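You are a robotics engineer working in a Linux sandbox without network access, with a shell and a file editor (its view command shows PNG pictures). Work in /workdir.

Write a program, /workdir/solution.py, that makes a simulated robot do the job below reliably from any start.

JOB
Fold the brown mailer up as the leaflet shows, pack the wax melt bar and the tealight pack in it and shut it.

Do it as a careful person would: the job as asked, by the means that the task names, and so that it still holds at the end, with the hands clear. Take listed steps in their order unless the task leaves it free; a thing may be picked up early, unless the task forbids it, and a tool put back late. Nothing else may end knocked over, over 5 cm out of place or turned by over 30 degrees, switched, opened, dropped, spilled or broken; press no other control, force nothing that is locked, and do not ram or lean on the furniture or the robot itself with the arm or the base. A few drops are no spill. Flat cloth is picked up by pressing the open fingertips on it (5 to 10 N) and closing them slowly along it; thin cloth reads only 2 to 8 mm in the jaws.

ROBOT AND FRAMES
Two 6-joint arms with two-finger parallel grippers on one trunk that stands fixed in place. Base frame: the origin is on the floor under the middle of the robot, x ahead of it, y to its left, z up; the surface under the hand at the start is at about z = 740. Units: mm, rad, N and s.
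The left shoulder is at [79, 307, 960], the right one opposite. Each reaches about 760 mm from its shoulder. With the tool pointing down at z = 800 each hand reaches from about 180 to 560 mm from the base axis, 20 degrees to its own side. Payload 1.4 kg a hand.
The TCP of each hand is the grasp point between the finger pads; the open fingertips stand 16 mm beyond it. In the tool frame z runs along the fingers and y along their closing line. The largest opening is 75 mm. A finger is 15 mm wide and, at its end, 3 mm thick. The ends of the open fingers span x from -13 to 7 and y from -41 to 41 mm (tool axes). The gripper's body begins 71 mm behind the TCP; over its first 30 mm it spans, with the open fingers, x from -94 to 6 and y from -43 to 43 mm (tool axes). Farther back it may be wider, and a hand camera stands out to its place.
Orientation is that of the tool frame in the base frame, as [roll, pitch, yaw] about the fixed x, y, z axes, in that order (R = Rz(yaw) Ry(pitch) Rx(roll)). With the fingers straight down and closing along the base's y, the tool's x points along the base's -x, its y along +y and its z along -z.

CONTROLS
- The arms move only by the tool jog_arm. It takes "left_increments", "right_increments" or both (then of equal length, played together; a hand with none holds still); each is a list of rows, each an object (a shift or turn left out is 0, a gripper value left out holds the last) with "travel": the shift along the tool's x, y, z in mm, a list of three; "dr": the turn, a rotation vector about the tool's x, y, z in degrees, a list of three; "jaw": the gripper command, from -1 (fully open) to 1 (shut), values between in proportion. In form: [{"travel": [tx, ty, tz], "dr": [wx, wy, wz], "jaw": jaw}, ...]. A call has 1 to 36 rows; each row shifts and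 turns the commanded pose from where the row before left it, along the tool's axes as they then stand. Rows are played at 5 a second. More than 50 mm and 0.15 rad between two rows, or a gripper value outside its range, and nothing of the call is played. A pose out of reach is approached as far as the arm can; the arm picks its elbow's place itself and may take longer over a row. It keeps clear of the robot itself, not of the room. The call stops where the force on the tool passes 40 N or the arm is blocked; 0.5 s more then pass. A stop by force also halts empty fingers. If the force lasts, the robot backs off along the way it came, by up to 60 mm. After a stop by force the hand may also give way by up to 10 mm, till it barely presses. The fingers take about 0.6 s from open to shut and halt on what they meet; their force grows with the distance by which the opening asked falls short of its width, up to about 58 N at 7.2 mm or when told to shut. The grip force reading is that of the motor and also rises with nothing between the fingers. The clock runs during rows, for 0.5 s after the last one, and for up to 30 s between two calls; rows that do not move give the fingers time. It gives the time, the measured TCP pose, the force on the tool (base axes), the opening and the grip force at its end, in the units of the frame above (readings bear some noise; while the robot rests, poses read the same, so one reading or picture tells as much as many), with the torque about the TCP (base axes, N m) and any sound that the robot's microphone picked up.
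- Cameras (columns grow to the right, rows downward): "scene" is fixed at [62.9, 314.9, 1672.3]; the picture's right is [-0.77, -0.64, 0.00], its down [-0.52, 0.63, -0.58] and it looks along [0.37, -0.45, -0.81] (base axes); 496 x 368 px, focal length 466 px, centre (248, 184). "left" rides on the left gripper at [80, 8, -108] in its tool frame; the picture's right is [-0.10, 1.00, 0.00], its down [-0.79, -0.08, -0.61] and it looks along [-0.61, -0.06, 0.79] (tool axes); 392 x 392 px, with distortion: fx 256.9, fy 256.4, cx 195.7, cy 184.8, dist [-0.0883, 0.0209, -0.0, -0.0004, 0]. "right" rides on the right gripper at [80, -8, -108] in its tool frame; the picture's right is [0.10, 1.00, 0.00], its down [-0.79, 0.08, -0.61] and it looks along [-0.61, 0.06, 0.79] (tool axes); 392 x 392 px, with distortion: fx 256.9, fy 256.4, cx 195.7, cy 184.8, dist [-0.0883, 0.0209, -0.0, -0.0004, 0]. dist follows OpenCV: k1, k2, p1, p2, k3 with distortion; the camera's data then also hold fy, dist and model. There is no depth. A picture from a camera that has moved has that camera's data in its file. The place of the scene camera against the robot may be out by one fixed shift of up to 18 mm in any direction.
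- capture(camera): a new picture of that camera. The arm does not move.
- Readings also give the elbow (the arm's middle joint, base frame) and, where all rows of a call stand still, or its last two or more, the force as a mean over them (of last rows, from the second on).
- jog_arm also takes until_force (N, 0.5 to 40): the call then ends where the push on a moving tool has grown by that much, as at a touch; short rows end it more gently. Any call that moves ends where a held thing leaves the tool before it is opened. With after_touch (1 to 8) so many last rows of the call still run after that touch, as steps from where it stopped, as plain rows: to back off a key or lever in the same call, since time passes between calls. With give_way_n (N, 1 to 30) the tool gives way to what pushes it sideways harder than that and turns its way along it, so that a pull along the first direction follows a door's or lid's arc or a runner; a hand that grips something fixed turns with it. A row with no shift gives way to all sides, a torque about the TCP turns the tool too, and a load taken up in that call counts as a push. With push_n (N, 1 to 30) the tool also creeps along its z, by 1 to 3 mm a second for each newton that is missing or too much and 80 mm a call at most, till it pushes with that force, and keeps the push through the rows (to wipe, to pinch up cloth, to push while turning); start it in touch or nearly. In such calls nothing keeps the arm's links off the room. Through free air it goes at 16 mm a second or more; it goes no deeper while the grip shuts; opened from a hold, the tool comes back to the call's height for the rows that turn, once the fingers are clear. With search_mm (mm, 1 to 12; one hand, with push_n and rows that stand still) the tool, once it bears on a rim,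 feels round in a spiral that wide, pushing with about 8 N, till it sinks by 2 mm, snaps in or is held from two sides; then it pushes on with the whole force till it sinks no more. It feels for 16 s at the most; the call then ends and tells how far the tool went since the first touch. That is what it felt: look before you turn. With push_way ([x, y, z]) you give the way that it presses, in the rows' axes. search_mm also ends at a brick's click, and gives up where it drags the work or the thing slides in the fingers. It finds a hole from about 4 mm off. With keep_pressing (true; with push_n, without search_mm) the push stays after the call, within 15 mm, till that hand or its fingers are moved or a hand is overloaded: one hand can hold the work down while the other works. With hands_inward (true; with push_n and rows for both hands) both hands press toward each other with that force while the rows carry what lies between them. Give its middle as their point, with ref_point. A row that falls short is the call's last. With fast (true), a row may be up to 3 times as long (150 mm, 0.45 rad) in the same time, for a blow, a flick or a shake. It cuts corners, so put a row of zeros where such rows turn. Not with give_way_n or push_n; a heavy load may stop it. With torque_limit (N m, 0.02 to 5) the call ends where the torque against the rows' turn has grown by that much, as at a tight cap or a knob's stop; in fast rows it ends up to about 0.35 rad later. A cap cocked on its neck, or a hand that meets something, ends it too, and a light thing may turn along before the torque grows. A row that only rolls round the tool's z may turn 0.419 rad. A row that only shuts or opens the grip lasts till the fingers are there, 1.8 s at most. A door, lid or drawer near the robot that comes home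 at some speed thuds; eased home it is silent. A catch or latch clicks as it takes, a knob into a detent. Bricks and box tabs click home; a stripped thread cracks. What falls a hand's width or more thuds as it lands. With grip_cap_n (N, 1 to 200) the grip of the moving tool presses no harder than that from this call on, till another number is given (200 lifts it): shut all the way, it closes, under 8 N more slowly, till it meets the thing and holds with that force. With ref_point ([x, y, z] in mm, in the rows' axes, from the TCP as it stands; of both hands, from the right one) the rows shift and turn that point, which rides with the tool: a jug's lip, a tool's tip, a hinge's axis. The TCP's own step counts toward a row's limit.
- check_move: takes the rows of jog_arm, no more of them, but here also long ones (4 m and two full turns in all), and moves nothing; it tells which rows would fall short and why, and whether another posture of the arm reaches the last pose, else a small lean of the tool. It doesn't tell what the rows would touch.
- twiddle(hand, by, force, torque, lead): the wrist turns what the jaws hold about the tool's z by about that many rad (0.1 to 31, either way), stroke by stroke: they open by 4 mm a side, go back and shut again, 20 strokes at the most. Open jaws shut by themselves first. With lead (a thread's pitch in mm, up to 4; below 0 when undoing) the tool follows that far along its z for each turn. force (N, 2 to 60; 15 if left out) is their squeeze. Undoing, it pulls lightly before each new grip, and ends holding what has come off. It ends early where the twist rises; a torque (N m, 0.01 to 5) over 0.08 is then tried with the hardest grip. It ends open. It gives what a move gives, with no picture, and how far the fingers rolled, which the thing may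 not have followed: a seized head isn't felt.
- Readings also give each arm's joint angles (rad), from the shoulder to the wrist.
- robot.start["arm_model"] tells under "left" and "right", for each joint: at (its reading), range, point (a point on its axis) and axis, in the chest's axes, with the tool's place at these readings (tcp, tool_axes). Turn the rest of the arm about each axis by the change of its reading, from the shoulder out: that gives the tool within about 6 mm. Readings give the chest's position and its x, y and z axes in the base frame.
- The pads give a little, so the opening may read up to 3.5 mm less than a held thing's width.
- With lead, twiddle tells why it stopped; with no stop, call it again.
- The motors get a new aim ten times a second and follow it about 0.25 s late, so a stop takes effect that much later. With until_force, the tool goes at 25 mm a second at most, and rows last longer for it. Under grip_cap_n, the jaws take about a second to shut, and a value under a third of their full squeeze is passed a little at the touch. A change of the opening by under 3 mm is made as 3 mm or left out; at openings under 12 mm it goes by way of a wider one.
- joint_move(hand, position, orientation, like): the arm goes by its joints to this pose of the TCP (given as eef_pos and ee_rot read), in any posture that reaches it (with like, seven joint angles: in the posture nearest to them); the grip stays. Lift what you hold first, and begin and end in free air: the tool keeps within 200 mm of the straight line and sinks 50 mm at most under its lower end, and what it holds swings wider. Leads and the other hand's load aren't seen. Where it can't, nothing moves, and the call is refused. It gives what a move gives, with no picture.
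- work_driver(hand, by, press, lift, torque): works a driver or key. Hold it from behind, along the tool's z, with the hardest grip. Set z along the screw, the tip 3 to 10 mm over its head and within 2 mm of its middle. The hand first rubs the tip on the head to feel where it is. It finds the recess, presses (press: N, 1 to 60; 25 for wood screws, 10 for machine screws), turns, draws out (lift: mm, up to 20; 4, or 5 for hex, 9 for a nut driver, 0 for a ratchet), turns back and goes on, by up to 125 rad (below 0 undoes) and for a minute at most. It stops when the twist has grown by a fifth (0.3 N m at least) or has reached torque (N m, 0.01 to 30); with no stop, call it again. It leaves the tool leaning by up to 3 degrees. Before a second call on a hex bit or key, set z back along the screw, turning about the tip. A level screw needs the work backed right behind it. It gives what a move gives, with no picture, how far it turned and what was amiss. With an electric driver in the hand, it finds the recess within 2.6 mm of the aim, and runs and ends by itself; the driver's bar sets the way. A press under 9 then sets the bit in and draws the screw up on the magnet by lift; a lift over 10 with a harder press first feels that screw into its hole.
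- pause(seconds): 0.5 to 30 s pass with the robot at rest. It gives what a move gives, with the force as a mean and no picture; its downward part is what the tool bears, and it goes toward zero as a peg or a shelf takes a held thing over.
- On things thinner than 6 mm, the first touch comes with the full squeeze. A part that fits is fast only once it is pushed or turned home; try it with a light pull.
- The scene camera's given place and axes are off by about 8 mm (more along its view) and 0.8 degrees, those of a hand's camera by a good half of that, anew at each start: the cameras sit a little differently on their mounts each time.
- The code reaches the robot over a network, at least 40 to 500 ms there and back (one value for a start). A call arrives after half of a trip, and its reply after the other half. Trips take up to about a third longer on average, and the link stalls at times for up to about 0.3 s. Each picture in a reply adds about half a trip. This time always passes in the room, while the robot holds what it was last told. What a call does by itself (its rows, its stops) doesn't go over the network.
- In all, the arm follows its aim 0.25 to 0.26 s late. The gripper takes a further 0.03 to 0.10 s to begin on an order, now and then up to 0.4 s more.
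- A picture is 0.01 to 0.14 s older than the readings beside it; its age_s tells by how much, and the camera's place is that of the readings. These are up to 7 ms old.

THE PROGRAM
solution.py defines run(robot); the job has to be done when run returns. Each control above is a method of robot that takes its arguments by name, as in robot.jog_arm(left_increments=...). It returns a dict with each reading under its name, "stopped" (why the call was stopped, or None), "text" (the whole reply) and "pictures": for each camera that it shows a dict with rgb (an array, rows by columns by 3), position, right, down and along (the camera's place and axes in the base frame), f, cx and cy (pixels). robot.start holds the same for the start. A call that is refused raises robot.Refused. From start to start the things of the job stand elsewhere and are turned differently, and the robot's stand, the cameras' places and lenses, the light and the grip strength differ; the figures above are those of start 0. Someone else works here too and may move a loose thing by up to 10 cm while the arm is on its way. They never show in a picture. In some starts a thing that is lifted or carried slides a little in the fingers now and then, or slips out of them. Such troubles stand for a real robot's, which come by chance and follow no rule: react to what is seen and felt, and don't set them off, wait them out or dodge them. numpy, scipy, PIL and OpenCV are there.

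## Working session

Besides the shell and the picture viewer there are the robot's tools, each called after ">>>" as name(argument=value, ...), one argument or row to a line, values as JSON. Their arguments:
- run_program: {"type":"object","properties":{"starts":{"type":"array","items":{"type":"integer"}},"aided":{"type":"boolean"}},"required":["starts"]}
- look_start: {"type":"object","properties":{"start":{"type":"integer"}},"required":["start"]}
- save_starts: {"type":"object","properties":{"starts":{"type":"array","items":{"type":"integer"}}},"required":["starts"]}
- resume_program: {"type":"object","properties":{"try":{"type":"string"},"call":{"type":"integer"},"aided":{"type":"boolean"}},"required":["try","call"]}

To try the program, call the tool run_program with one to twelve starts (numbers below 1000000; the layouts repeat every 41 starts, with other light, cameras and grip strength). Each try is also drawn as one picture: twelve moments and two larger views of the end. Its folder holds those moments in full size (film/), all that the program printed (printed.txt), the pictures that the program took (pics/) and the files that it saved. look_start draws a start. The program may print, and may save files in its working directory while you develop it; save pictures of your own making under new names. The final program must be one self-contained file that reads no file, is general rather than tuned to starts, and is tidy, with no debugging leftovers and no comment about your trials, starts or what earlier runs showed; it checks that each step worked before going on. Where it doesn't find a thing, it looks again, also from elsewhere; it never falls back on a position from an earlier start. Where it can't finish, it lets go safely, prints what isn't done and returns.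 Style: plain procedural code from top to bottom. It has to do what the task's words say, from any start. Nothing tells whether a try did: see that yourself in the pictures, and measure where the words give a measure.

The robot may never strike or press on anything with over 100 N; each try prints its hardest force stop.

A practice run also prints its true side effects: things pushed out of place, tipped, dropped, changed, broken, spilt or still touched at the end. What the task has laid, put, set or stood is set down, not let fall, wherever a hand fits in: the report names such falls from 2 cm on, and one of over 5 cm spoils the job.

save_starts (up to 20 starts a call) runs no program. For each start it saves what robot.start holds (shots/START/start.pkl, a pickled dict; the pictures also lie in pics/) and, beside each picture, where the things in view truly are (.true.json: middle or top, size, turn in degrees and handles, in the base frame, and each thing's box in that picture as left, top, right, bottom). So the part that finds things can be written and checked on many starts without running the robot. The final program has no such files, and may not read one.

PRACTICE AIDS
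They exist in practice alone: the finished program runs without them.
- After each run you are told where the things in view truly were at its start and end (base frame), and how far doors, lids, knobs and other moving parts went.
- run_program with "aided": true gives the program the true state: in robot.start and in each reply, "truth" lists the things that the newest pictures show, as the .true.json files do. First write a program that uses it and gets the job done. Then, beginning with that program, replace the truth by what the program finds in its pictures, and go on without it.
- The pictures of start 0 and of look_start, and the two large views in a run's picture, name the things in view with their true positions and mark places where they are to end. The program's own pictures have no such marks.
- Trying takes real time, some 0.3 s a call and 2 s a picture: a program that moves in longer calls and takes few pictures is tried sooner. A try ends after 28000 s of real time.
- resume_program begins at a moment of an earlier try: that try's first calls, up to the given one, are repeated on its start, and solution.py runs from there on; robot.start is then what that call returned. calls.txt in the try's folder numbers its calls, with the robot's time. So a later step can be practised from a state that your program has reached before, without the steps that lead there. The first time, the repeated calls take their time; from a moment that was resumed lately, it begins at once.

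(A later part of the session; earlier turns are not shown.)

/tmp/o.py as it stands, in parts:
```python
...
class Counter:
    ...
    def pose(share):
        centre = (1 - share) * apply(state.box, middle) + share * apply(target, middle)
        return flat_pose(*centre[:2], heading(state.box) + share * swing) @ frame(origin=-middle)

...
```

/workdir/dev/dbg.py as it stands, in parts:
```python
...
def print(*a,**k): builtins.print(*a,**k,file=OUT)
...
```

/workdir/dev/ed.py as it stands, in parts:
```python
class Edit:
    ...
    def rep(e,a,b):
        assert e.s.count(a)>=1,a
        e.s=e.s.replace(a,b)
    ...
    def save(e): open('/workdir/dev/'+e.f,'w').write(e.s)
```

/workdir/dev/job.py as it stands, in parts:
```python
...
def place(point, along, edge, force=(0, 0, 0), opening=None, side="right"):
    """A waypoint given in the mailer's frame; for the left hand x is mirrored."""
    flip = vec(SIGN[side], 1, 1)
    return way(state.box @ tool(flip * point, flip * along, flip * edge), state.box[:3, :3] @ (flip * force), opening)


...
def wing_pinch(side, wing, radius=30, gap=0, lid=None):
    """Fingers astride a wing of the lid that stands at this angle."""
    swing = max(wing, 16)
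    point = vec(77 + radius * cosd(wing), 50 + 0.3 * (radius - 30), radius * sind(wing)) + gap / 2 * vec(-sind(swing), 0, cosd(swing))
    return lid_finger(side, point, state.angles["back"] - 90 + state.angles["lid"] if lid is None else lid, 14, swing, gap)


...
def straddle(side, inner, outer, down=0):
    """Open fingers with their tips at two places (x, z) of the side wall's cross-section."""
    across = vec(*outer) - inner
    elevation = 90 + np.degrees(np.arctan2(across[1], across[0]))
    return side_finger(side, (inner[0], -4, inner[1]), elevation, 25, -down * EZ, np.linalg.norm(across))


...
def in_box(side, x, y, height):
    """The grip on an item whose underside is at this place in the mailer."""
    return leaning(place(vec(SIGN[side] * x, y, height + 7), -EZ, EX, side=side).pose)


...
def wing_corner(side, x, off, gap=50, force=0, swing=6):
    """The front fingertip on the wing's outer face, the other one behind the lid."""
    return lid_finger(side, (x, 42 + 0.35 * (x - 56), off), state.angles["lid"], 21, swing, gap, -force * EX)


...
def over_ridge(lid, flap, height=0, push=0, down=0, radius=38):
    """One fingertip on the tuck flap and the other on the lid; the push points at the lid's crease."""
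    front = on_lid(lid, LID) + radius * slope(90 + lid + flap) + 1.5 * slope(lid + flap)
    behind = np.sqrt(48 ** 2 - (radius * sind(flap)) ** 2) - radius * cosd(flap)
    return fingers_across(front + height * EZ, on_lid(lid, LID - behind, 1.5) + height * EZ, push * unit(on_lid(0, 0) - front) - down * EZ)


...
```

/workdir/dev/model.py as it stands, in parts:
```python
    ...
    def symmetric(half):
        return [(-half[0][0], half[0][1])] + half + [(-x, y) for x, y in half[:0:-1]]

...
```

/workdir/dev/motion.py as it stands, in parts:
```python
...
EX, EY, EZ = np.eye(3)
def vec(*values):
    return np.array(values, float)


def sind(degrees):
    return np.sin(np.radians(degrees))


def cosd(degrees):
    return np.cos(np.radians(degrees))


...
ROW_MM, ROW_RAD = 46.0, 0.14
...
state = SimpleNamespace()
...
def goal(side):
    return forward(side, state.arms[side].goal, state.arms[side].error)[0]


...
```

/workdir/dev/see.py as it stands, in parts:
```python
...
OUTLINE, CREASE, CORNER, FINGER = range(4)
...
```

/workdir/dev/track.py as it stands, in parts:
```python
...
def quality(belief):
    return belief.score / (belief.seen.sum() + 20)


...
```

```bash
cd /workdir; sed -n 1010,1420p solution.py
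```

```text
    move(speed=50, left=scoop(edge - depth, low, BACK))


def bend_wall(side, end, start, peak, hold, beyond=0.0, radius=47):
    """Push a wall or the tuck flap over from outside and keep it there while the crease sets."""
    def finger(degrees, force=0.0):
        point = on_wall(0, degrees, radius, end) - 5 * slope(degrees + 90, end) + beyond * EY
        return place(point, -slope(42 if degrees < 40 else 38, end), -EX, force * slope(degrees + 90, end), 0)

    force = peak / 25
    move(speed=70, **{side: [finger(a, force * a / peak) for a in np.linspace(start, peak, 8)]})
    for _ in range(2):
        behind = (goal(side) - tip(side))[:3, 3] @ state.box[:3, :3] @ slope(peak + 90, end)
        force += np.clip(0.25 * behind, -3, 3)
        move(rest=2 * hold, **{side: finger(peak, force)})
    move(speed=80, **{side: [finger(a) for a in np.linspace(peak - 10, 45, 6)]})


def crease_flap():
    if state.angles["flap"] > 50:
        return
    bring_blank()
    lift_lid()
    reach_under("flap", WALL + LID + FLAP, 18)
    back_off("right", 40)
    hold_down("right", 178, 48, FRONT, 14)
    bend_wall("left", BACK, 14, 122, 3, WALL + LID, 42)
    back_off("right", 90)
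    back_off("left", 90)
    expect(mm=5, degrees=3, back=(3, 3), lid=(2, 3), flap=(65, 15))
    look()
    check("flap", 50)


def start_front_crease():
    """With the front wall held on the table, swing the rest of the blank up about the front crease."""
    if state.angles["front"] > 18:
        return
    hold_down("right", -78, 50, FRONT)
    reach_under("lid", WALL + LID)
    move(speed=120, rest=8, left=[scoop(radius, degrees, FRONT, 1.5) for radius, degrees in
                                  ((245, 10), (240, 22), (230, 35), (220, 50), (215, 65), (212, 78), (210, 88))])
    move(speed=140, left=[scoop(215, 65, FRONT), scoop(225, 45, FRONT), scoop(250, 22, FRONT), scoop(340, 14, FRONT)])
    move(speed=30, right=[goal("right"), place(on_wall(0, 50, 30, FRONT) + 4 * EZ, -slope(60, FRONT), -EX)])
    move(speed=140, right=[place(vec(0, -85, 85), -slope(60, FRONT), -EX), place(vec(0, -150, 80), -slope(45, FRONT), -EX)],
         left=[place(vec(0, 300, 200), -slope(50), -EX), place(vec(0, 70, 170), -slope(75), -EX)])
    expect(mm=10, degrees=6, tilt=(12, 8), front=(35, 15), back=(3, 5), lid=(3, 4))
    look()
    check("front", 18)


def raise_front_wall():
    """The front wall has to stay nearly upright by itself, or its ears stand too high for the side walls."""
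    for peak in (155, 165, 175):
        start_front_crease()
        hold_down("left", 30, 64, BACK)
        move(speed=100, right=[place(vec(0, -135, 20), -slope(42, FRONT), -EX, opening=0), place(vec(0, -100, 8), -slope(42, FRONT), -EX)])
        bend_wall("right", FRONT, 25, peak, 8)
        back_off("left", 150)
        back_off("right", 70)
        expect(mm=6, degrees=4, tilt=(11, 6), front=(83, 8), back=(3, 5), **{side + " front ear": (-6, 6) for side in SIDES})
        look()
        if state.angles["front"] > 80.5:
            return
    check("front", 76)


def raise_back_wall():
    if state.angles["back"] > 45:
        return
    move(speed=160, right=[place(vec(0, -110, 130), -slope(55, FRONT), -EX), place(vec(0, -35, 100), -slope(70, FRONT), -EX)],
         left=[place(vec(0, 220, 230), -slope(50), -EX), place(vec(0, 300, 130), -slope(35), -EX)])
    hold_down("right", 0, 71, FRONT)
    expect(mm=3, degrees=2, front=(None, 5))
    look()
    reach_under("lid", WALL + LID)
    move(speed=100, left=[scoop(145, degrees, BACK, 1) for degrees in (12, 24, 36, 48)]
         + [scoop(120, 56, BACK, 1.5), scoop(90, 62, BACK, 2), scoop(76, 32, BACK, 1), scoop(50, 50, BACK, 1.5)])
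    bend_wall("left", BACK, 60, 108, 3)
    back_off("right", 130)
    move(speed=160, left=[scoop(170, 25, BACK), scoop(260, 40, BACK)])
    expect(mm=8, degrees=5, front=(None, 5), back=(59, 10), lid=(8, 10), flap=(None, 5))
    look()
    check("back", 45)


# ---------------------------------------------------------------- turning the lid away from the robot

def front_pinch(side, radius, lean, opening=None):
    """Fingers astride the front wall, leaning toward their own side."""
    degrees = state.angles["front"]
    along = -cosd(lean) * slope(degrees, FRONT) - sind(lean) * EX
    return place(on_wall(48 if lean else 35, degrees, radius, FRONT), along, EX if lean else -EX, opening=opening, side=side)


def hold_front(side, lean=30):
    if state.arms[side].grip == "front wall":
        return
    move(speed=150, **{side: [front_pinch(side, 135, lean, 40), front_pinch(side, 95, lean)]})
    look()
    move(speed=70, rest=1, **{side: [front_pinch(side, 75, lean), front_pinch(side, 38, lean)]})
    pinch("front wall", **{side: front_pinch(side, 38, lean)})


def carry_box(side, y, degrees=-90, x=WORK_X):
    """Slide the pinched mailer to another place on the table."""
    target = flat_pose(x, y, degrees)
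    if is_placed(target, 12, 5):
        return
    grip = invert(state.box) @ goal(side)
    raised = frame(origin=(0, 0, 3))
    move(speed=90, **{side: [raised @ blend(state.box, target, share) @ grip for share in np.linspace(0, 1, 7)] + [target @ grip]})
    expect(box=target, mm=10, degrees=6, front=(None, 3))


def turn_mailer():
    if heading(state.box) < -50:
        return
    note_items(state.views + [take_view("scene")])
    hold_front("right", 0)
    middle = free_middle(250, 250)
    move(speed=200, left=tool(vec(330, middle + 330, 960), vec(0.2, -0.2, -1), -EX))
    carry_box("right", middle, -62)
    back_off("right", 70, 40)
    move(speed=200, right=tool(vec(330, middle - 260, 900), vec(0.2, 0.4, -1), -EX))
    look()


# ---------------------------------------------------------------- ears and side walls

def side_finger(side, point, elevation, lean=25, force=(0, 0, 0), gap=0):
    """The inner fingertip of a hand that comes from its own side, leaning away from the lid."""
    down = vec(-cosd(elevation), 0, -sind(elevation))
    middle = vec(*point) + gap / 2 * vec(sind(elevation), 0, -cosd(elevation))
    return place(middle, cosd(lean) * down + sind(lean) * EY, -EY, force, gap, side)


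def beside(side):
    return side_finger(side, (190, -80, 150), 42, 10)


def facing_ears(side, end):
    return side_finger(side, (190, -55, 100), 45, 14) if end == FRONT else side_finger(side, (190, -20, 100), 45)


def push_ear(side, end, peak):
    name = "front" if end == FRONT else "back"
    if state.angles[f"{side} {name} ear"] > 68:
        return

    def finger(degrees, radius=36, force=0.0):
        inward = slope(state.angles[name] + 90, end)
        out, ahead = cosd(degrees) * EX + sind(degrees) * inward, cosd(degrees) * inward - sind(degrees) * EX
        point = on_wall(84.9, state.angles[name], 30, end) + radius * out - 5 * ahead
        return side_finger(side, point, 32, 20 + 10 * end, -force * EX)

    rest = np.clip(state.angles[f"{side} {name} ear"], -20, 0)
    move(speed=150, **{side: [finger(rest - 10, 85), finger(rest - 16, 50), finger(rest - 20)]})
    move(speed=50, rest=30, **{side: [finger(a, force=max(0, a - 30) / 60) for a in np.linspace(rest, peak, 8)]})
    move(speed=90, **{side: [finger(a) for a in np.linspace(peak - 15, 50, 4)] + [finger(30, 80), facing_ears(side, end)]})
    expect(mm=4, degrees=3, **{name: (None, 5), f"{side} {name} ear": (83, 15)})
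    look()
    check(f"{side} {name} ear", 68)


def fold_ears(side):
    holder = OTHER[side]
    move(speed=150, rest=2, **{holder: way(goal(holder), -14 * EZ), side: facing_ears(side, FRONT)})
    look()
    push_ear(side, FRONT, 143)
    push_ear(side, BACK, 148)


def fold_right_ears():
    hold_front("left")
    carry_box("left", free_middle(250, 250))
    fold_ears("right")
    move(speed=150, right=side_finger("right", (150, -30, 140), 70))


def fold_left_ears():
    hold_front("right")
    if state.arms["left"].grip:
        back_off("left", 90, 40)
    expect(mm=4, degrees=3, front=(None, 5))
    fold_ears("left")


def raise_side(side):
    """The other hand tips the mailer, so that this one gets under the side wall and can push it up."""
    if state.angles[side + " outer"] > 35:
        return
    holder = OTHER[side]
    held = goal(holder)
    move(speed=120, **{holder: [way(held, -3 * EZ), way(swung(side, held, vec(-88, 0, 0), EY, -9), -3 * EZ)],
                       side: [side_finger(side, (250, 0, 75), 40), side_finger(side, (243, 0, 40), 40)]})
    move(speed=70, **{side: [side_finger(side, (236, 0, 16), 40), side_finger(side, (203, 0, 16), 40)]})
    move(speed=60, **{holder: [way(held), way(held, -14 * EZ)], side: side_finger(side, (195, 0, 30), 38)})
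    move(speed=80, **{side: [side_finger(side, (160, 0, 45), 35), side_finger(side, (120, 0, 48), 35)]})
    move(speed=60, rest=10, **{side: side_finger(side, (92, 0, 48), 35, force=-2 * EX)})
    move(speed=100, **{side: [side_finger(side, (130, 0, 40), 35), side_finger(side, (200, 0, 50), 35)]})
    expect(mm=6, degrees=4, front=(None, 5), back=(None, 4), **{side + " outer": (50, 15), side + " top": (2, 4), side + " inner": (2, 4)})
    look()
    check(side + " outer", 35)


def raise_left_side():
    hold_front("right")
    raise_side("left")
    move(speed=150, left=side_finger("left", (290, 0, 110), 45))
    carry_box("right", free_middle(180, 250), x=WORK_X - 20)
    held, angle = goal("right"), state.angles["front"]
    hinge = on_wall(0, 0, 0, FRONT)
    move(speed=40, rest=5, right=way(swung("right", held, hinge, EX, angle - 95), -10 * EZ))
    move(speed=40, right=swung("right", held, hinge, EX, angle - 87))
    back_off("right", 90, 40)
    expect(mm=8, degrees=5, front=(85, 4))
    look()


def ear_pinch(wall, back=0, force=(0, 0, 0), opening=None):
    """The right hand's fingers astride the right back ear."""
    point = on_wall(88, wall, 34, BACK) + 22 * slope(wall + 90) + back * slope(wall + 65)
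    return place(point, -slope(wall + 54), -EY, force, opening)


def lid_finger(side, point, lid, elevation, swing=0, gap=0, push=(0, 0, 0)):
    """The front fingertip at (across, up the lid, off its inner face); the hand comes from its own side."""
    axes = np.stack([EX, slope(90 + lid), slope(180 + lid)], 1)
    back = vec(cosd(elevation) * cosd(swing), sind(elevation), cosd(elevation) * sind(swing))
    middle = vec(*point) - gap / 2 * vec(-sind(swing), 0, cosd(swing))
    return place(on_wall(0, 90, WALL, BACK) + axes @ middle, -axes @ back, -axes[:, 1], axes @ push, gap, side)


def wing_pinch(side, wing, radius=30, gap=0, lid=None):
    """Fingers astride a wing of the lid that stands at this angle."""
    swing = max(wing, 16)
    point = vec(77 + radius * cosd(wing), 50 + 0.3 * (radius - 30), radius * sind(wing)) + gap / 2 * vec(-sind(swing), 0, cosd(swing))
    return lid_finger(side, point, state.angles["back"] - 90 + state.angles["lid"] if lid is None else lid, 14, swing, gap)


def at_wing(side, radius):
    return wing_pinch(side, state.angles[side + " lid wing"], radius, 56)


def bend_lid_back():
    """The left hand twists the lid back by its wing, out of the way of the hands."""
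    if state.angles["lid"] < -24:
        return
    move(speed=150, left=[at_wing("left", 125), at_wing("left", 90)])
    look()
    move(speed=80, left=[at_wing("left", 70), at_wing("left", 24)])
    pinch("wing", left=wing_pinch("left", 16, 24))
    move(speed=70, rest=10, left=[wing_pinch("left", 30, 24, lid=a) for a in np.linspace(state.angles["lid"], -70, 6)])
    move(speed=90, left=[wing_pinch("left", 22, 24, lid=a) for a in (-55, -40)])
    back_off("left", 80, 40)
    move(speed=150, left=[side_finger("left", (240, 0, 120), 35), side_finger("left", (205, 0, 55), 35)])
    expect(mm=6, degrees=4, back=(85, 6), lid=(-36, 8), **{"left lid wing": (15, 8)})
    look()
    if state.angles["lid"] > -24:
        raise Trouble("the lid does not stay bent back")


def square_back_wall():
    """The right hand takes the back wall by its ear and holds it upright."""
    wall = state.angles["back"]
    move(speed=150, right=[ear_pinch(wall, 110, opening=40), ear_pinch(wall, 60)])
    look()
    wall = state.angles["back"]
    move(speed=60, rest=1, right=[ear_pinch(wall, 45), ear_pinch(wall)])
    pinch("back ear", right=ear_pinch(wall))
    command = 88
    move(speed=50, rest=2, right=[ear_pinch(a, 0, -3 * k * EZ) for k, a in enumerate(np.linspace(wall, command, 5))])
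    expect(mm=6, degrees=4, tilt=(1, 3), back=(87, 8), **{"right back ear": (88, 4)})
    look()
    check("back", 75)
    bend_lid_back()
    move(speed=150, left=side_finger("left", (205, 0, 55), 35))
    for _ in range(4):
        if abs(state.angles["back"] - 87.5) < 3.5:
            return
        command += np.clip(0.8 * (87.5 - state.angles["back"]), -8, 8)
        move(speed=50, rest=2, right=ear_pinch(command, 0, -12 * EZ))
        expect(mm=4, degrees=3, back=(87.5, 5))
        look()
    raise Trouble("the back wall cannot be held upright")


def straddle(side, inner, outer, down=0):
    """Open fingers with their tips at two places (x, z) of the side wall's cross-section."""
    across = vec(*outer) - inner
    elevation = 90 + np.degrees(np.arctan2(across[1], across[0]))
    return side_finger(side, (inner[0], -4, inner[1]), elevation, 25, -down * EZ, np.linalg.norm(across))


def astride(side, z, gap, down=0):
    return side_finger(side, (85 - gap / 2, -4, z), 90, 25, -down * EZ, gap)


def roll_side(side):
    """One finger keeps the outer wall upright while the other rolls the inner wall over the ears."""
    move(speed=70, **{side: [side_finger(side, (130, 0, 48), 35), side_finger(side, (102, 0, 48), 35)]})
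    move(speed=80, **{side: [side_finger(side, (108, 0, 70), 35, gap=20), side_finger(side, (112, 0, 100), 35, gap=60), straddle(side, (60, 106), (102, 44))]})
    move(speed=50, **{side: straddle(side, (36, 70), (96, 38), 1)})
    move(speed=40, **{side: [straddle(side, (38, 42), (93, 28), 2), straddle(side, (50, 22), (92, 17), 2), straddle(side, (58, 14), (91, 13))]})


def seat_side(side, clicks):
    """Squeeze the double wall and rock it, so that the tab sweeps across its slot. Gives the x of the wall's middle."""
    move(speed=30, rest=5, options=dict(grip_cap_n=200), **{side: astride(side, 17, 0)})
    ease_off(side)
    grip, pivot = goal(side), vec(abs(where(side)[0]), 0, 45)

    def rocked(degrees, down=0, gap=0):
        return way(swung(side, grip, pivot, EY, degrees), -down * EZ, gap)

    for down in (0, 13, 16):
        if state.clicks == clicks:
            move(rest=1, **{side: rocked(0, gap=14)})
            move(rest=5, options=dict(grip_cap_n=10), **{side: rocked(6)})
            move(speed=4, rest=2, **{side: [rocked(6, down), rocked(-1, down)]})
            move(rest=1, **{side: rocked(0)})
    move(rest=1, options=dict(grip_cap_n=200), **{side: astride(side, 24, 28)})
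    return pivot[0]


def press_side(side, middle, clicks):
    """Press on the inner edge of the double wall's top, so that the tab goes all the way into its slot."""
    def finger(x, z, down=0):
        return side_finger(side, (x, -4, z), 90, 25, -down * EZ)

    move(speed=100, **{side: astride(side, 85, 28)})
    for x in middle - vec(2.5, 5.5, 0):
        if state.clicks == clicks:
            move(speed=60, rest=2, **{side: [finger(x, 85), finger(x, 74)]})
            move(speed=20, rest=4, **{side: [finger(x, 64), finger(x, 62, 9), finger(x, 60, 18)]})
            move(speed=80, **{side: [finger(x, 64), finger(x, 85)]})
    move(speed=60, **{side: astride(side, 85, 28)})


def close_side(side):
    parts = {"outer": (89.6, 1), "top": (81, 4), "inner": (99, 4), "front ear": (89.5, 1), "back ear": (89.5, 1)}
    parts = {f"{side} {part}": angle for part, angle in parts.items()}
    clicks = state.clicks
    try:
        roll_side(side)
        middle = seat_side(side, clicks)
        if state.clicks == clicks:
            press_side(side, middle, clicks)
    finally:
        expect(mm=5, degrees=3, front=(88, 3), back=(88, 3), **parts)
        if state.clicks > clicks:
            state.locked |= {"front", "back", *parts}
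    if state.clicks == clicks:
        raise Trouble(f"the {side} side wall does not click home")


def close_left_side():
    if "left outer" not in state.locked:
        square_back_wall()
        close_side("left")


def hold_side(side):
    """Take the mailer by a finished side wall."""
    if not state.arms[OTHER[side]].grip:
        move(speed=150, **{side: astride(side, 110, 36)})
        look()
    move(speed=70, **{side: astride(side, 30, 28)})
    pinch("side wall", **{side: astride(side, 30, 0)})


def close_right_side():
    if "right outer" in state.locked:
        return
    hold_side("left")
    if state.arms["right"].grip:
        back_off("right", 90, 40)
    fly(right=side_finger("right", (200, -30, 140), 50))
    carry_box("left", free_middle(180, 250))
    move(rest=1, left=way(goal("left"), -12 * EZ))
    look()
    raise_side("right")
    close_side("right")
    move(speed=120, right=[astride("right", 100, 30), beside("right")])
    ease_off("left")
    centre_box()


def centre_box():
    """Bring the open box to where both hands reach all of it."""
    y = free_middle(180, 180)
    if not is_placed(flat_pose(WORK_X, y, -90), 20, 7):
        if not state.arms["left"].grip:
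            hold_side("left")
        carry_box("left", y)
    if state.arms["left"].grip:
        back_off("left", 80, 34)
        fly(left=beside("left"))
        look()


# ---------------------------------------------------------------- packing

def leaning(pose):
    """The grip on an item: a little off its middle, and leaning the way of the camera."""
    return pose @ frame(about(EY, -14), (10, 0, 0))


def grasp_of(side, item):
    """Of the two ways to take an item across its width, the one with the camera on the outer side if the wrist allows."""
```

```bash
cd /workdir; sed -n 1420,1834p solution.py
```

```text
    """Of the two ways to take an item across its width, the one with the camera on the outer side if the wrist allows."""
    outward = item[:3, 0] * np.sign(-SIGN[side] * item[1, 0] + 1e-9)
    choices = [tool(item[:3, 3] + 7 * EZ, -EZ, way_round * outward) for way_round in (1, -1)]
    return choices[int(abs(posture(side, choices[0])[0][5]) > 1.8)]


def locate(side, name):
    """Look down on an item until it shows clearly under the hand, else look along the table. Gives the grasp for it."""
    places = [flat_pose(x, -SIGN[side] * y, 90) for y in (330, 450, 210) for x in (440, 330)]
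    guess = state.items[name]
    for _ in range(10):
        grasp = grasp_of(side, guess)
        fly(**{side: way(above(grasp, 125), opening=72)})
        score, found = find_item(take_view(side), name)
        if score > 0.75:
            swing = wrap(2 * (heading(found) - heading(guess))) / 2
            if np.linalg.norm((found - guess)[:2, 3]) < 30 and abs(swing) < 12:
                state.items[name] = found
                return frame(about(EZ, swing) @ grasp[:3, :3], found[:3, 3] + 7 * EZ)
        elif score < 0.4:
            score, found = find_item(take_view("scene"), name)
            if score < 0.62 or np.linalg.norm((found - guess)[:2, 3]) < 30:
                found, places = places[0], places[1:] + places[:1]
        guess = found
    raise Trouble(f"the {name} is not to be found")


def in_box(side, x, y, height):
    """The grip on an item whose underside is at this place in the mailer."""
    return leaning(place(vec(SIGN[side] * x, y, height + 7), -EZ, EX, side=side).pose)


def find_packed(side, name, floor):
    """Look into the mailer from above. Gives the item's place in it, or None."""
    fly(**{side: place(vec(15, 0, 120), -EZ, EX, opening=72, side=side)})
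    look()
    score, found = find_item(state.views[SIDES.index(side)], name, floor + ITEMS[name][2] / 2)
    offset = (invert(state.box) @ found)[:2, 3] if score > 0.4 else vec(99, 99)
    return offset if (abs(offset) < (60, 35)).all() else None


def check_grip(side, name):
    state.arms[side].grip = name if 34 < opening_of(side) < 48 else None
    if not state.arms[side].grip:
        raise Trouble(f"the {name} is not between the fingers")


def pick_up(side, name):
    grasp = leaning(locate(side, name))
    move(speed=100, rest=1, **{side: [above(grasp, 50), grasp]})
    shut(14, **{side: grasp})
    check_grip(side, name)
    state.tried.add(name)
    move(speed=130, **{side: above(grasp, 90)})
    check_grip(side, name)


def slip_of(side, name):
    """By how much the held item has slid along the mailer's width beyond what the walls allow."""
    middle = (tip(side) @ invert(leaning(np.eye(4))))[:3, 3]
    score, found = find_item(state.views[SIDES.index(side)], name, middle[2] - TABLE_Z - 9)
    slip = np.clip((found[:3, 3] - middle) @ state.box[:3, 0], -45, 45) if score > 0.55 else 0.0
    room = 68 - ITEMS[name][0] / 2
    return slip - np.clip(slip, -room, room)


def set_down(side, name, x, floor):
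    move(speed=60, rest=1, **{side: in_box(side, x, 0, floor - 1)})
    check_grip(side, name)
    move(rest=2, **{side: way(goal(side), opening=52)})
    state.arms[side].grip = None
    move(speed=100, options=dict(grip_cap_n=200), **{side: in_box(side, x, 0, 90)})


def carry_in(side, name, floor):
    fly(speed=160, **{side: in_box(side, 190 * SIGN[side], 0, 95)})
    check_grip(side, name)
    move(speed=120, **{side: in_box(side, 30 * SIGN[side], 0, 95)})
    look()
    check_grip(side, name)
    x = -slip_of(side, name)
    move(speed=60, **{side: [in_box(side, x, 0, 85), in_box(side, x, 0, 65)]})
    set_down(side, name, x, floor)


def shift_packed(side, name, floor, offset, x):
    """Take an item again where it lies in the mailer, and set it down at x."""
    start = np.clip(offset, (-35, -6), (35, 6))
    move(speed=80, rest=1, **{side: [way(in_box(side, *start, 90), opening=58), in_box(side, *start, 65), in_box(side, *start, floor + 1)]})
    shut(14, **{side: goal(side)})
    check_grip(side, name)
    x += start[0] - offset[0]
    move(speed=40, **{side: [in_box(side, *start, floor + 8), in_box(side, x, 0, floor + 8)]})
    set_down(side, name, x, floor)


def pack(side, name, floor, middle, slack):
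    """Lay an item in the middle of the mailer, so that the lid's wings pass on both sides of it."""
    if state.arms[side].grip != name and (name not in state.tried or find_packed(side, name, floor) is None):
        pick_up(side, name)
    if state.arms[side].grip == name:
        carry_in(side, name, floor)
    for _ in range(6):
        offset = find_packed(side, name, floor)
        if offset is None:
            break
        if abs(offset[0] - middle) < slack:
            return fly(**{side: beside(side)})
        shift_packed(side, name, floor, offset, middle)
    raise Trouble(f"the {name} does not lie in the middle of the mailer")


def pack_wax():
    pack("left", "wax melt bar", 3, 3, 8)


def pack_tealights():
    pack("right", "tealight pack", 21, 4, 3)


# ---------------------------------------------------------------- wings, tuck flap and lid

SHUT, TUCKED, SPRUNG = {"lid": 91, "flap": 88}, {"lid": 78, "flap": 99}, {"lid": 44, "flap": 68}


def wing_corner(side, x, off, gap=50, force=0, swing=6):
    """The front fingertip on the wing's outer face, the other one behind the lid."""
    return lid_finger(side, (x, 42 + 0.35 * (x - 56), off), state.angles["lid"], 21, swing, gap, -force * EX)


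def expect_wing(side, angle, doubt):
    expect(mm=4, degrees=2, lid=(None, 3), **{side + " lid wing": (angle, doubt)})


def crease_wings():
    """Each hand pinches a wing; they turn them in one after the other, as the arms would meet otherwise."""
    fly(**both(lambda side: at_wing(side, 110)))
    move(speed=100, **both(lambda side: at_wing(side, 85)))
    look()
    move(speed=70, **both(lambda side: [at_wing(side, 70), at_wing(side, 30)]))
    pinch("wing", 12, **both(lambda side: at_wing(side, 30)))
    expect(box=flat_pose(WORK_X, np.clip(state.box[1, 3], -50, 50), -90), mm=6, degrees=3)
    for left, right in (((45,) * 6, (45, 60, 75, 90, 102, 112)), ((45, 50, 60, 75, 90, 102, 112), (98, 84, 70, 58, 52, 52, 52)), ((100,), (58,))):
        move(speed=100, rest=2, left=[wing_pinch("left", a) for a in left], right=[wing_pinch("right", a) for a in right])
    expect_wing("left", 100, 5)


def leave_wing(side):
    move(speed=110, options=dict(grip_cap_n=200),
         **{side: [wing_pinch(side, 58, gap=30)] * 3 + [wing_pinch(side, 56, 85, 30), wing_pinch(side, 30, 90, 50), wing_corner(side, 140, 29)]})
    expect_wing(side, 57, 6)


def clamp_wings(*sides):
    """Push wings in from outside and clamp them nearly flat on the lid; a hand that has none to push holds against that."""
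    def stage(speed, *stages, rest=0):
        holders = {side: [way(goal(side), -force * SIGN[side] * state.box[:3, 0]) for *_, force, _ in stages] for side in SIDES}
        move(speed=speed, rest=rest, **holders | {side: [wing_corner(side, *values) for values in stages] for side in sides})

    look()
    stage(50, (125, 30, 50, 0, 6), (100, 30, 50, 0, 6), (86, 30, 50, 1, 6), (76, 30, 50, 2, 6), (67, 30, 50, 2.5, 6))
    stage(35, (58, 28, 38, 2, 4), (52, 18, 25, 1, 2))
    stage(20, (52, 13, 14, 0, 0), rest=8)
    for side in sides:
        state.arms[side].grip = "wing"
        expect_wing(side, 159, 5)


def release_wing(side):
    """Slide outward before opening wide, or the wing wedges between the pads as it springs back."""
    move(speed=30, options=dict(grip_cap_n=200), **{side: [wing_corner(side, 52, 15, 20)] * 3 + [wing_corner(side, 64, 18, 24), wing_corner(side, 82, 22, 32)]})
    move(speed=100, **{side: wing_corner(side, 140, 29)})
    state.arms[side].grip = None
    expect_wing(side, 98, 7)
    look()
    check(side + " lid wing", 80)


def bend_lid_forward():
    """The left hand turns the clamped lid over the box, so that it stays leaning forward."""
    pinch("wing", 20, left=way(goal("left")))
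    held, lid = goal("left"), state.angles["lid"]
    move(speed=90, rest=12, left=[swung("left", held, on_lid(0, 0), EX, a - lid) for a in np.linspace(lid, 62, 8)])
    target = flat_pose(WORK_X - 10, np.clip(state.box[1, 3], -40, 40), -90)
    move(speed=70, left=[blend(state.box, target, share) @ invert(state.box) @ swung("left", held, on_lid(0, 0), EX, a - lid)
                         for a, share in ((44, 0.3), (26, 1))])
    expect(box=target, mm=10, degrees=4, lid=(26, 5), flap=(None, 4))


def fold_wings():
    """A wing that has been pressed flat stays past upright, and so goes inside the side wall."""
    if state.angles["lid"] > 10:
        return
    look()
    centre_box()
    if min(state.angles[side + " lid wing"] for side in SIDES) < 80:
        crease_wings()
        leave_wing("right")
        clamp_wings("right")
        move(speed=100, left=[wing_pinch("left", a) for a in (84, 70, 58)])
        leave_wing("left")
        clamp_wings("left")
    else:
        fly(**both(lambda side: wing_corner(side, 150, 30)))
        clamp_wings(*SIDES)
    release_wing("right")
    move(speed=150, right=lid_finger("right", (190, 100, 50), state.angles["lid"], 30, 12))
    bend_lid_forward()
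    release_wing("left")


def on_lid(lid, up, off=0.0):
    return on_wall(0, 90, WALL, BACK) + up * slope(90 + lid) + off * slope(lid)


def backstop(behind, away=0, force=0):
    """The left fingertips behind the back wall."""
    return place(vec(0, 59 + behind, 44) + away * vec(0.75, 0.15, 0.6), -vec(0.75, 0.3, 0.6), -EY, -force * EY, 0, "left")


def fingers_across(front, rear, force):
    """The right hand's open fingers, one behind the other, with their tips at these points."""
    down = np.cross(unit(rear - front), EX)
    return place((front + rear) / 2 - 3 * down, cosd(30) * down - sind(30) * EX, EX, force, np.linalg.norm(rear - front) + 2)


def over_ridge(lid, flap, height=0, push=0, down=0, radius=38):
    """One fingertip on the tuck flap and the other on the lid; the push points at the lid's crease."""
    front = on_lid(lid, LID) + radius * slope(90 + lid + flap) + 1.5 * slope(lid + flap)
    behind = np.sqrt(48 ** 2 - (radius * sind(flap)) ** 2) - radius * cosd(flap)
    return fingers_across(front + height * EZ, on_lid(lid, LID - behind, 1.5) + height * EZ, push * unit(on_lid(0, 0) - front) - down * EZ)


def over_lid(lid, up, off=1.5, force=0):
    """The rear fingertip on the lid, the front one out beyond the flap."""
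    return fingers_across(on_lid(lid, up, off) + vec(0, -62, 6), on_lid(lid, up, off), -force * EZ)


def back_box():
    """Set the left fingertips against the back wall, so that the box cannot slide away."""
    nearer = np.clip(state.box[0, 3] - WORK_X + 4, 4, 30)
    move(speed=70, left=[backstop(0, 100), backstop(14), backstop(-nearer)])
    expect(box=state.box @ frame(origin=-nearer * EY), mm=5, degrees=3)
    move(speed=70, right=over_ridge(state.angles["lid"], state.angles["flap"], 25))
    look()


def squeeze_flap():
    """Bend the tuck flap in so far that its edge passes behind the front wall. Gives the push that this takes."""
    lid, flap, push, held = state.angles["lid"], state.angles["flap"], 3.0, goal("left")
    move(speed=40, right=over_ridge(lid, flap))
    shares = np.linspace(0.2, 1, 5)
    for enough in (112, 108, 106, 104):
        move(speed=40, rest=3, left=[way(held, -0.6 * push * share * state.box[:3, 1]) for share in shares],
             right=[over_ridge(lid + (42 - lid) * np.sqrt(share), flap + (115 - flap) * share, 0, push * share) for share in shares])
        expect(mm=2, degrees=1, lid=(44, 6), flap=(108, 12))
        look()
        if state.angles["flap"] > enough:
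            return push
        push, shares = push + min(0.16 * (117 - state.angles["flap"]), 2), [1]
    raise Trouble("the tuck flap does not bend in")


def tuck_flap():
    """Bring the lid down with the flap squeezed in; once that is well behind the front wall, its friction holds the lid."""
    push = squeeze_flap()
    path = (50, 58, 65, 70)
    for down in (2.5, 5, 7):
        move(speed=30, rest=2, right=[over_ridge(lid, 115, 0, push, down * (lid - 42) / 28) for lid in path])
        expect(mm=3, degrees=2, lid=(68, 6), flap=(112, 6))
        look()
        path = path[-1:]
        if state.angles["lid"] > 66:
            break
    move(speed=40, left=goal("left"), rest=2, right=[over_ridge(75, 104, 0, 0, down + 1, 25), over_lid(80, 56, force=6), over_lid(83, 58, force=9)])
    move(speed=80, right=over_lid(78, 60, 45))
    expect(mm=6, degrees=3, lid=(84, 7), flap=(94, 6))
    look(TUCKED, SPRUNG)
    check("lid", 60)


def look_at_lid():
    fly(left=backstop(-85, 170), right=lid_finger("right", (190, 100, 50), 0, 30, 12))
    look(SHUT, TUCKED, SPRUNG)


def press_lid():
    move(speed=60, right=[over_lid(state.angles["lid"], 82, 20), over_lid(state.angles["lid"], 82)])
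    move(speed=40, rest=15, right=[over_lid(85, 82, force=4), over_lid(91, 82, force=9)])
    move(speed=60, right=[over_lid(90, 82, 4), over_lid(90, 82, 90)])
    expect(mm=6, degrees=3, lid=(91, 4), flap=(88, 4))


def shut_lid():
    """A lid that stays far down has its flap behind the front wall."""
    look_at_lid()
    fly(right=over_ridge(state.angles["lid"], state.angles["flap"], 60))
    look()
    if state.angles["lid"] < 60:
        back_box()
        tuck_flap()
        move(speed=80, left=[backstop(12), backstop(0, 100)])
    press_lid()
    look_at_lid()
    check("lid", 85)


# ---------------------------------------------------------------- the whole job

def overlook(y=170):
    fly(**both(lambda side: way(tool(vec(320, -SIGN[side] * y, 950), -EZ, -EX), opening=75)))


def calibrate():
    """Learn how the hands' cameras sit."""
    note_items([take_view(camera, picture) for camera, picture in state.robot.start["pictures"].items()])
    clearness = dict.fromkeys(SIDES, 0.0)
    for y in (170, 300, 420):
        overlook(y)
        for side in SIDES:
            score, mount = find_mount(side, take_view(side).picture)
            if score > clearness[side]:
                clearness[side], state.arms[side].mount = score, mount
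        if min(clearness.values()) > 0.8:
            return


def survey():
    """Find the blank and the items."""
    for y in (170, 300, 420):
        overlook(y)
        views = [take_view(camera) for camera in ("scene", *SIDES)]
        found = search(views, state.belief)
        if quality(found) > SURE:
            settle(views, found)
        note_items(views)
        if state.views and len(state.items) == len(ITEMS):
            return
    raise Trouble("the blank and both items are not to be found")


def withdraw(side):
    """Let go of the mailer and draw the hand back the way it points, as far as the trunk allows, then up."""
    arm, pose = state.arms[side], goal(side)
    if pose[2, 3] > TABLE_Z + 190:
        return
    if arm.grip not in ITEMS:
        room = (apply(pose, (0, 0, -200))[0] - 190) / max(pose[0, 2], 0.1)
        with suppress(Trouble):
            back_off(side, np.clip(room, 40, 130), np.clip(opening_of(side) + 14, 36, 75) if opening_of(side) > 1 else None)
        pose, arm.grip = goal(side), None
    point = np.maximum(pose[:3, 3] - 40 * SIGN[side] * EY * (arm.grip is None), (330, -600, TABLE_Z + 200))
    with suppress(Trouble):
        move(speed=140, **{side: frame(pose[:3, :3], point)})


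def stand_clear():
    for side in sorted(SIDES, key=lambda side: state.arms[side].grip is not None):
        withdraw(side)
    for side in SIDES:
        if state.arms[side].grip not in ITEMS:
            move(options=dict(grip_cap_n=200), **{side: goal(side)})
            fly(**{side: way(tool(vec(320, -SIGN[side] * 200, 950), -EZ, -EX), opening=75)})


def recover():
    """After a mishap: take the hands away and see how things stand."""
    stand_clear()
    expect(tilt=(state.belief.mean[TILT], 3), **{name: (0.6 * angle, 8) for name, angle in state.angles.items() if angle > 120})
    if state.views:
        look_anew()


def put_back(side):
    """Set a held item down where it was taken."""
    grasp = leaning(grasp_of(side, state.items[state.arms[side].grip]))
    fly(speed=160, **{side: above(grasp, 90)})
    move(speed=80, rest=1, **{side: grasp})
    move(rest=3, **{side: way(grasp, opening=60)})
    state.arms[side].grip = None


STEPS = [calibrate, survey, crease_flap, start_front_crease, raise_front_wall, raise_back_wall, turn_mailer, fold_right_ears,
         fold_left_ears, raise_left_side, close_left_side, close_right_side, pack_wax, pack_tealights, fold_wings, shut_lid]


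def carry_out(step):
    for attempt in range(4):
        try:
            if attempt:
                recover()
            step()
            return True
        except (Trouble, state.robot.Refused) as trouble:
            print(f"{step.__name__}: {trouble}")
    return False


def run(robot):
    set_up(robot)
    start_tracking()
    remaining = list(STEPS)
    while remaining and carry_out(remaining[0]):
        remaining.pop(0)
    for side in SIDES:
        if state.arms[side].grip in ITEMS:
            with suppress(Trouble, robot.Refused):
                withdraw(side)
                put_back(side)
    with suppress(Trouble, robot.Refused):
        stand_clear()
    if remaining:
        print("Not done: " + ", ".join(step.__name__.replace("_", " ") for step in remaining))
    else:
        print("The mailer is folded, packed and shut.")
```

```bash
cd /workdir/dev; cat ed.py; cat strip.py; awk 'length>130 {print FILENAME": "FNR": "$0}' motion.py model.py see.py track.py job.py final.py; cp job.py job_105.py; cp see.py see_105.py; cp track.py track_105.py; cp motion.py motion_105.py; cp ../solution.py sol_pre_wrap.py
```

```text
class Edit:
    def __init__(e,f): e.f=f; e.s=open('/workdir/dev/'+f).read()
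    def rep(e,a,b):
        assert e.s.count(a)>=1,a
        e.s=e.s.replace(a,b)
    def between(e,a,b,new):
        i=e.s.index(a); j=e.s.index(b,i) if b else len(e.s)
        e.s=e.s[:i]+new+e.s[j:]
    def save(e): open('/workdir/dev/'+e.f,'w').write(e.s)
import re
text=''.join(open('/workdir/dev/'+f).read() for f in ('motion.py','model.py','see.py','track.py','job.py'))
out=[]
for line in text.split('\n'):
    s=line.strip()
    if re.match(r"(peek|show|report|report_item|report_packed|print)\(",s) or "print('IK'" in s: continue
    out.append(line)
text='\n'.join(out).replace("q, miss, lean = inverse(side, blend(start, point.pose, share), arm.goal, arm.error)","q = inverse(side, blend(start, point.pose, share), arm.goal, arm.error)[0]")
head='"""Fold the mailer, pack the tealight pack and the wax melt bar in it, and shut it."""\n'
open('/workdir/solution.py','w').write(head+text+open('/workdir/dev/final.py').read())
compile(open('/workdir/solution.py').read(),'s','exec')
motion.py: 233:     spans = [max(np.linalg.norm((ends[side].pose - goal(side))[:3, 3]), 170 * np.abs(b - a).max()) for side, (a, b) in joints.items()]
motion.py: 253:                 state.reply = state.robot.joint_move(hand=side, position=pose[:3, 3].tolist(), like=state.reply[side + "_joint angles"],
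motion.py: 263:         parts = 1 + int(max(max(np.linalg.norm(step[:3, 3]) / ROW_MM, np.linalg.norm(rotvec_of(step[:3, :3])) / ROW_RAD) for step in steps))
motion.py: 314:             spans[k] = max(spans[k], np.linalg.norm(b[:3, 3] - a[:3, 3]), 200 * np.linalg.norm(rotvec_of(a[:3, :3].T @ b[:3, :3])))
model.py: 16:               "front": ("base", [(-x, -y) for x, y in symmetric([(84.9, 51.5), (84.9, 114.5), (12, 114.5), (8, 106), (0.1, 103)])]),
see.py: 50:     return np.einsum("nij,n...j->n...i", poses[panels, :3, :3], points) + poses[panels, :3, 3].reshape(-1, *[1] * (points.ndim - 2), 3)
see.py: 96:                            spot=pixels(picture, middle + lift * face), kind=np.where(outline, OUTLINE, np.where(flat, CREASE, CORNER)),
see.py: 104:     overlap = np.clip(0.5 + (edges.length[:, None] / 2 - abs(along)) / edges.length, 0, 1) * np.minimum(edges.length[:, None] / edges.length, 1)
see.py: 111:     along = np.linspace(-1, 1, 7)[:, None] * (edges.normal[:, ::-1] * (1, -1) * np.clip(edges.length / 2, 4, 9)[:, None])[:, None, None]
see.py: 164:         slopes = np.array([(shifts(now + step * axis) - rest) / step for step, axis in zip(steps, np.eye(len(now))[moving])]).T @ root[moving]
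see.py: 188:     outline = np.array([(-25, 37.5, -20), (-5, 37.5, 0), (5.5, 37.5, 0), (5.5, 39.3, 0), (7, 40.5, -10), (7, 42.3, -20), (7, 44.3, -30)])
see.py: 194:     return SimpleNamespace(panel=0 * ones, point=ends.mean(1), spot=spots.mean(1), length=12 * ones, pitch=ones, kind=FINGER * ones,
track.py: 109:         inner, outer = (cv2.remap(np.dstack([red, view.layers[..., 2]]), np.float32(spots + side * edges.normal[rim]), None, cv2.INTER_LINEAR)
track.py: 128:     """Fit the pictures from what is expected; a panel that was to move far, or is not where it should be, is tried elsewhere too."""
track.py: 133:         if name not in state.locked and best.seen[number] > 3 and best.matched[number] < 0.1 * best.seen[number] < quality(best) * best.seen[number]:
track.py: 158:     """Find the mailer and the hands' errors anew, trying `others` as angles too; where the mailer is not as expected, look farther."""
job.py: 108:         spots = np.array([(x, y, 3) for x in range(-195, 196, 10) for y in range(-85, 251, 10) if abs(x) <= 55 or abs(y) <= 25], float)
job.py: 174:     move(speed=160, right=place(vec(0, -40, 100), -slope(56, FRONT), -EX, opening=0), left=place(vec(0, 255, 130), -slope(82), -EX, opening=60))
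job.py: 255:         move(speed=100, right=[place(vec(0, -135, 20), -slope(42, FRONT), -EX, opening=0), place(vec(0, -100, 8), -slope(42, FRONT), -EX)])
job.py: 310:     move(speed=90, **{side: [raised @ blend(state.box, target, share) @ grip for share in np.linspace(0, 1, 7)] + [target @ grip]})
job.py: 402:     expect(mm=6, degrees=4, front=(None, 5), back=(None, 4), **{side + " outer": (50, 15), side + " top": (2, 4), side + " inner": (2, 4)})
job.py: 438:     point = vec(77 + radius * cosd(wing), 50 + 0.3 * (radius - 30), radius * sind(wing)) + gap / 2 * vec(-sind(swing), 0, cosd(swing))
job.py: 504:     move(speed=80, **{side: [side_finger(side, (108, 0, 70), 35, gap=20), side_finger(side, (112, 0, 100), 35, gap=60), straddle(side, (60, 106), (102, 44))]})
job.py: 506:     move(speed=40, **{side: [straddle(side, (38, 42), (93, 28), 2), straddle(side, (50, 22), (92, 17), 2), straddle(side, (58, 14), (91, 13))]})
job.py: 707:     move(speed=80, rest=1, **{side: [way(in_box(side, *start, 90), opening=58), in_box(side, *start, 65), in_box(side, *start, floor + 1)]})
job.py: 761:     for left, right in (((45,) * 6, (45, 60, 75, 90, 102, 112)), ((45, 50, 60, 75, 90, 102, 112), (98, 84, 70, 58, 52, 52, 52)), ((100,), (58,))):
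job.py: 768:          **{side: [wing_pinch(side, 58, gap=30)] * 3 + [wing_pinch(side, 56, 85, 30), wing_pinch(side, 30, 90, 50), wing_corner(side, 140, 29)]})
job.py: 790:     move(speed=30, options=dict(grip_cap_n=200), **{side: [wing_corner(side, 52, 15, 20)] * 3 + [wing_corner(side, 64, 18, 24), wing_corner(side, 82, 22, 32)]})
job.py: 851:     return fingers_across(front + height * EZ, on_lid(lid, LID - behind, 1.5) + height * EZ, push * unit(on_lid(0, 0) - front) - down * EZ)
job.py: 875:              right=[over_ridge(lid + (42 - lid) * np.sqrt(share), flap + (115 - flap) * share, 0, push * share) for share in shares])
job.py: 897:     move(speed=40, left=goal("left"), rest=2, right=[over_ridge(75, 104, 0, 0, down + 1, 25), over_lid(80, 56, force=6), over_lid(83, 58, force=9)])
```

```bash
cd /workdir/dev; cat > w1.py <<'EOF'
from ed import Edit
e=Edit('motion.py')
e.rep("170 * np.abs(b - a).max()) for side, (a, b) in joints.items()]","170 * np.abs(b - a).max())\n             for side, (a, b) in joints.items()]")
e.rep("""state.robot.joint_move(hand=side, position=pose[:3, 3].tolist(), like=state.reply[side + "_joint angles"],
                                                     orientation=""","""state.robot.joint_move(
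                    hand=side, position=pose[:3, 3].tolist(), like=state.reply[side + "_joint angles"],
                    orientation=""")
e.rep("/ ROW_RAD) for step in steps))","/ ROW_RAD)\n                            for step in steps))")
e.rep("np.linalg.norm(b[:3, 3] - a[:3, 3]), 200 *","np.linalg.norm(b[:3, 3] - a[:3, 3]),\n                           200 *")
e.save()
e=Edit('model.py')
e.rep("""[(-x, -y) for x, y in symmetric([(84.9, 51.5), (84.9, 114.5), (12""","""[(-x, -y) for x, y in
                                 symmetric([(84.9, 51.5), (84.9, 114.5), (12""")
e.save()
e=Edit('see.py')
e.rep("""    return np.einsum("nij,n...j->n...i", poses[panels, :3, :3], points) + poses[panels, :3, 3].reshape(-1, *[1] * (points.ndim - 2), 3)""",
"""    return (np.einsum("nij,n...j->n...i", poses[panels, :3, :3], points)
            + poses[panels, :3, 3].reshape(-1, *[1] * (points.ndim - 2), 3))""")
e.rep("middle + lift * face), kind=","middle + lift * face),\n                           kind=")
e.rep("""    overlap = np.clip(0.5 + (edges.length[:, None] / 2 - abs(along)) / edges.length, 0, 1) * np.minimum(edges.length[:, None] / edges.length, 1)""",
"""    overlap = (np.clip(0.5 + (edges.length[:, None] / 2 - abs(along)) / edges.length, 0, 1)
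               * np.minimum(edges.length[:, None] / edges.length, 1))""")
e.rep("""(edges.normal[:, ::-1] * (1, -1) * np.clip(edges.length / 2, 4, 9)[:, None])[:, None, None]""",
"""(edges.normal[:, ::-1] * (1, -1)
                                              * np.clip(edges.length / 2, 4, 9)[:, None])[:, None, None]""")
e.rep("- rest) / step for step, axis in zip","- rest) / step\n                           for step, axis in zip")
e.rep("(5.5, 39.3, 0), (7, 40.5, -10)","(5.5, 39.3, 0),\n                        (7, 40.5, -10)")
e.rep("""pitch=ones, kind=FINGER * ones,
                           normal=""","""pitch=ones,
                           kind=FINGER * ones, normal=""")
e.save()
e=Edit('track.py')
e.rep("np.float32(spots + side * edges.normal[rim]), None, cv2.INTER_LINEAR)\n                        for side in","np.float32(spots + side * edges.normal[rim]),\n                                  None, cv2.INTER_LINEAR) for side in")
e.rep('"""Fit the pictures from what is expected; a panel that was to move far, or is not where it should be, is tried elsewhere too."""',
      '"""Fit the pictures from what is expected; a panel that was to move far, or does not show, is tried at other angles too."""')
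e.rep("""        if name not in state.locked and best.seen[number] > 3 and best.matched[number] < 0.1 * best.seen[number] < quality(best) * best.seen[number]:""",
"""        if (name not in state.locked and best.seen[number] > 3
                and best.matched[number] < 0.1 * best.seen[number] < quality(best) * best.seen[number]):""")
e.rep('''"""Find the mailer and the hands' errors anew, trying `others` as angles too; where the mailer is not as expected, look farther."""''',
      '''"""Find the mailer and the hands' errors anew, trying `others` as angles too; if it is not as expected, look farther."""''')
e.save()
e=Edit('job.py')
e.rep("for y in range(-85, 251, 10) if abs(x)","for y in range(-85, 251, 10)\n                          if abs(x)")
e.rep("-EX, opening=0), left=place(vec(0, 255, 130)","-EX, opening=0),\n         left=place(vec(0, 255, 130)")
e.rep("-EX, opening=0), place(vec(0, -100, 8)","-EX, opening=0),\n                               place(vec(0, -100, 8)")
e.rep("for share in np.linspace(0, 1, 7)] + [target @ grip]})","for share in np.linspace(0, 1, 7)]\n                      + [target @ grip]})")
e.rep("""back=(None, 4), **{side + " outer": (50""","""back=(None, 4),\n           **{side + " outer": (50""")
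e.rep("""    point = vec(77 + radius * cosd(wing), 50 + 0.3 * (radius - 30), radius * sind(wing)) + gap / 2 * vec(-sind(swing), 0, cosd(swing))""",
"""    point = (vec(77 + radius * cosd(wing), 50 + 0.3 * (radius - 30), radius * sind(wing))
             + gap / 2 * vec(-sind(swing), 0, cosd(swing)))""")
e.rep("35, gap=60), straddle(side, (60, 106)","35, gap=60),\n                             straddle(side, (60, 106)")
e.rep("(92, 17), 2), straddle(side, (58, 14)","(92, 17), 2),\n                             straddle(side, (58, 14)")
e.rep("in_box(side, *start, 65), in_box(side, *start, floor + 1)","in_box(side, *start, 65),\n                                     in_box(side, *start, floor + 1)")
e.rep("(45, 60, 75, 90, 102, 112)), ((45, 50, 60, 75, 90, 102, 112), (98, 84, 70, 58, 52, 52, 52)), ((100,), (58,))):",
      "(45, 60, 75, 90, 102, 112)),\n                        ((45, 50, 60, 75, 90, 102, 112), (98, 84, 70, 58, 52, 52, 52)),\n                        ((100,), (58,))):")
e.rep("[wing_pinch(side, 58, gap=30)] * 3 + [wing_pinch","[wing_pinch(side, 58, gap=30)] * 3\n            + [wing_pinch")
e.rep("options=dict(grip_cap_n=200), **{side: [wing_corner(side, 52, 15, 20)]","options=dict(grip_cap_n=200),\n         **{side: [wing_corner(side, 52, 15, 20)]")
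e.rep("1.5) + height * EZ, push * unit","1.5) + height * EZ,\n                          push * unit")
e.rep("0, push * share) for share in shares])","0, push * share)\n                    for share in shares])")
e.rep("""left=goal("left"), rest=2, right=[over_ridge(75""","""left=goal("left"), rest=2,\n         right=[over_ridge(75""")
e.save()
e=Edit('strip.py')
e.rep("pack the tealight pack and the wax melt bar in it","pack the wax melt bar and the tealight pack in it")
e.rep("""open('/workdir/solution.py','w').write(head+text+open('/workdir/dev/final.py').read())""",
"""text=re.sub(r"\\n+# -{20}", "\\n\\n\\n# "+"-"*20, head+text+open('/workdir/dev/final.py').read())
open('/workdir/solution.py','w').write(text)""")
e.save()
EOF
python3 w1.py && python3 strip.py && python3 - <<'EOF'
import ast
def norm(p):
    t=ast.parse(open(p).read())
    for n in ast.walk(t):
        if isinstance(n,(ast.Module,ast.FunctionDef,ast.ClassDef)) and n.body and isinstance(n.body[0],ast.Expr) and isinstance(getattr(n.body[0],'value',None),ast.Constant):
            n.body[0].value.value=''
    return ast.dump(t)
print(norm('/workdir/solution.py')==norm('/workdir/dev/sol_pre_wrap.py'))
EOF
awk 'length>130 {print FNR": "length}' ../solution.py; wc -l ../solution.py
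```

```text
True
1867 ../solution.py
```

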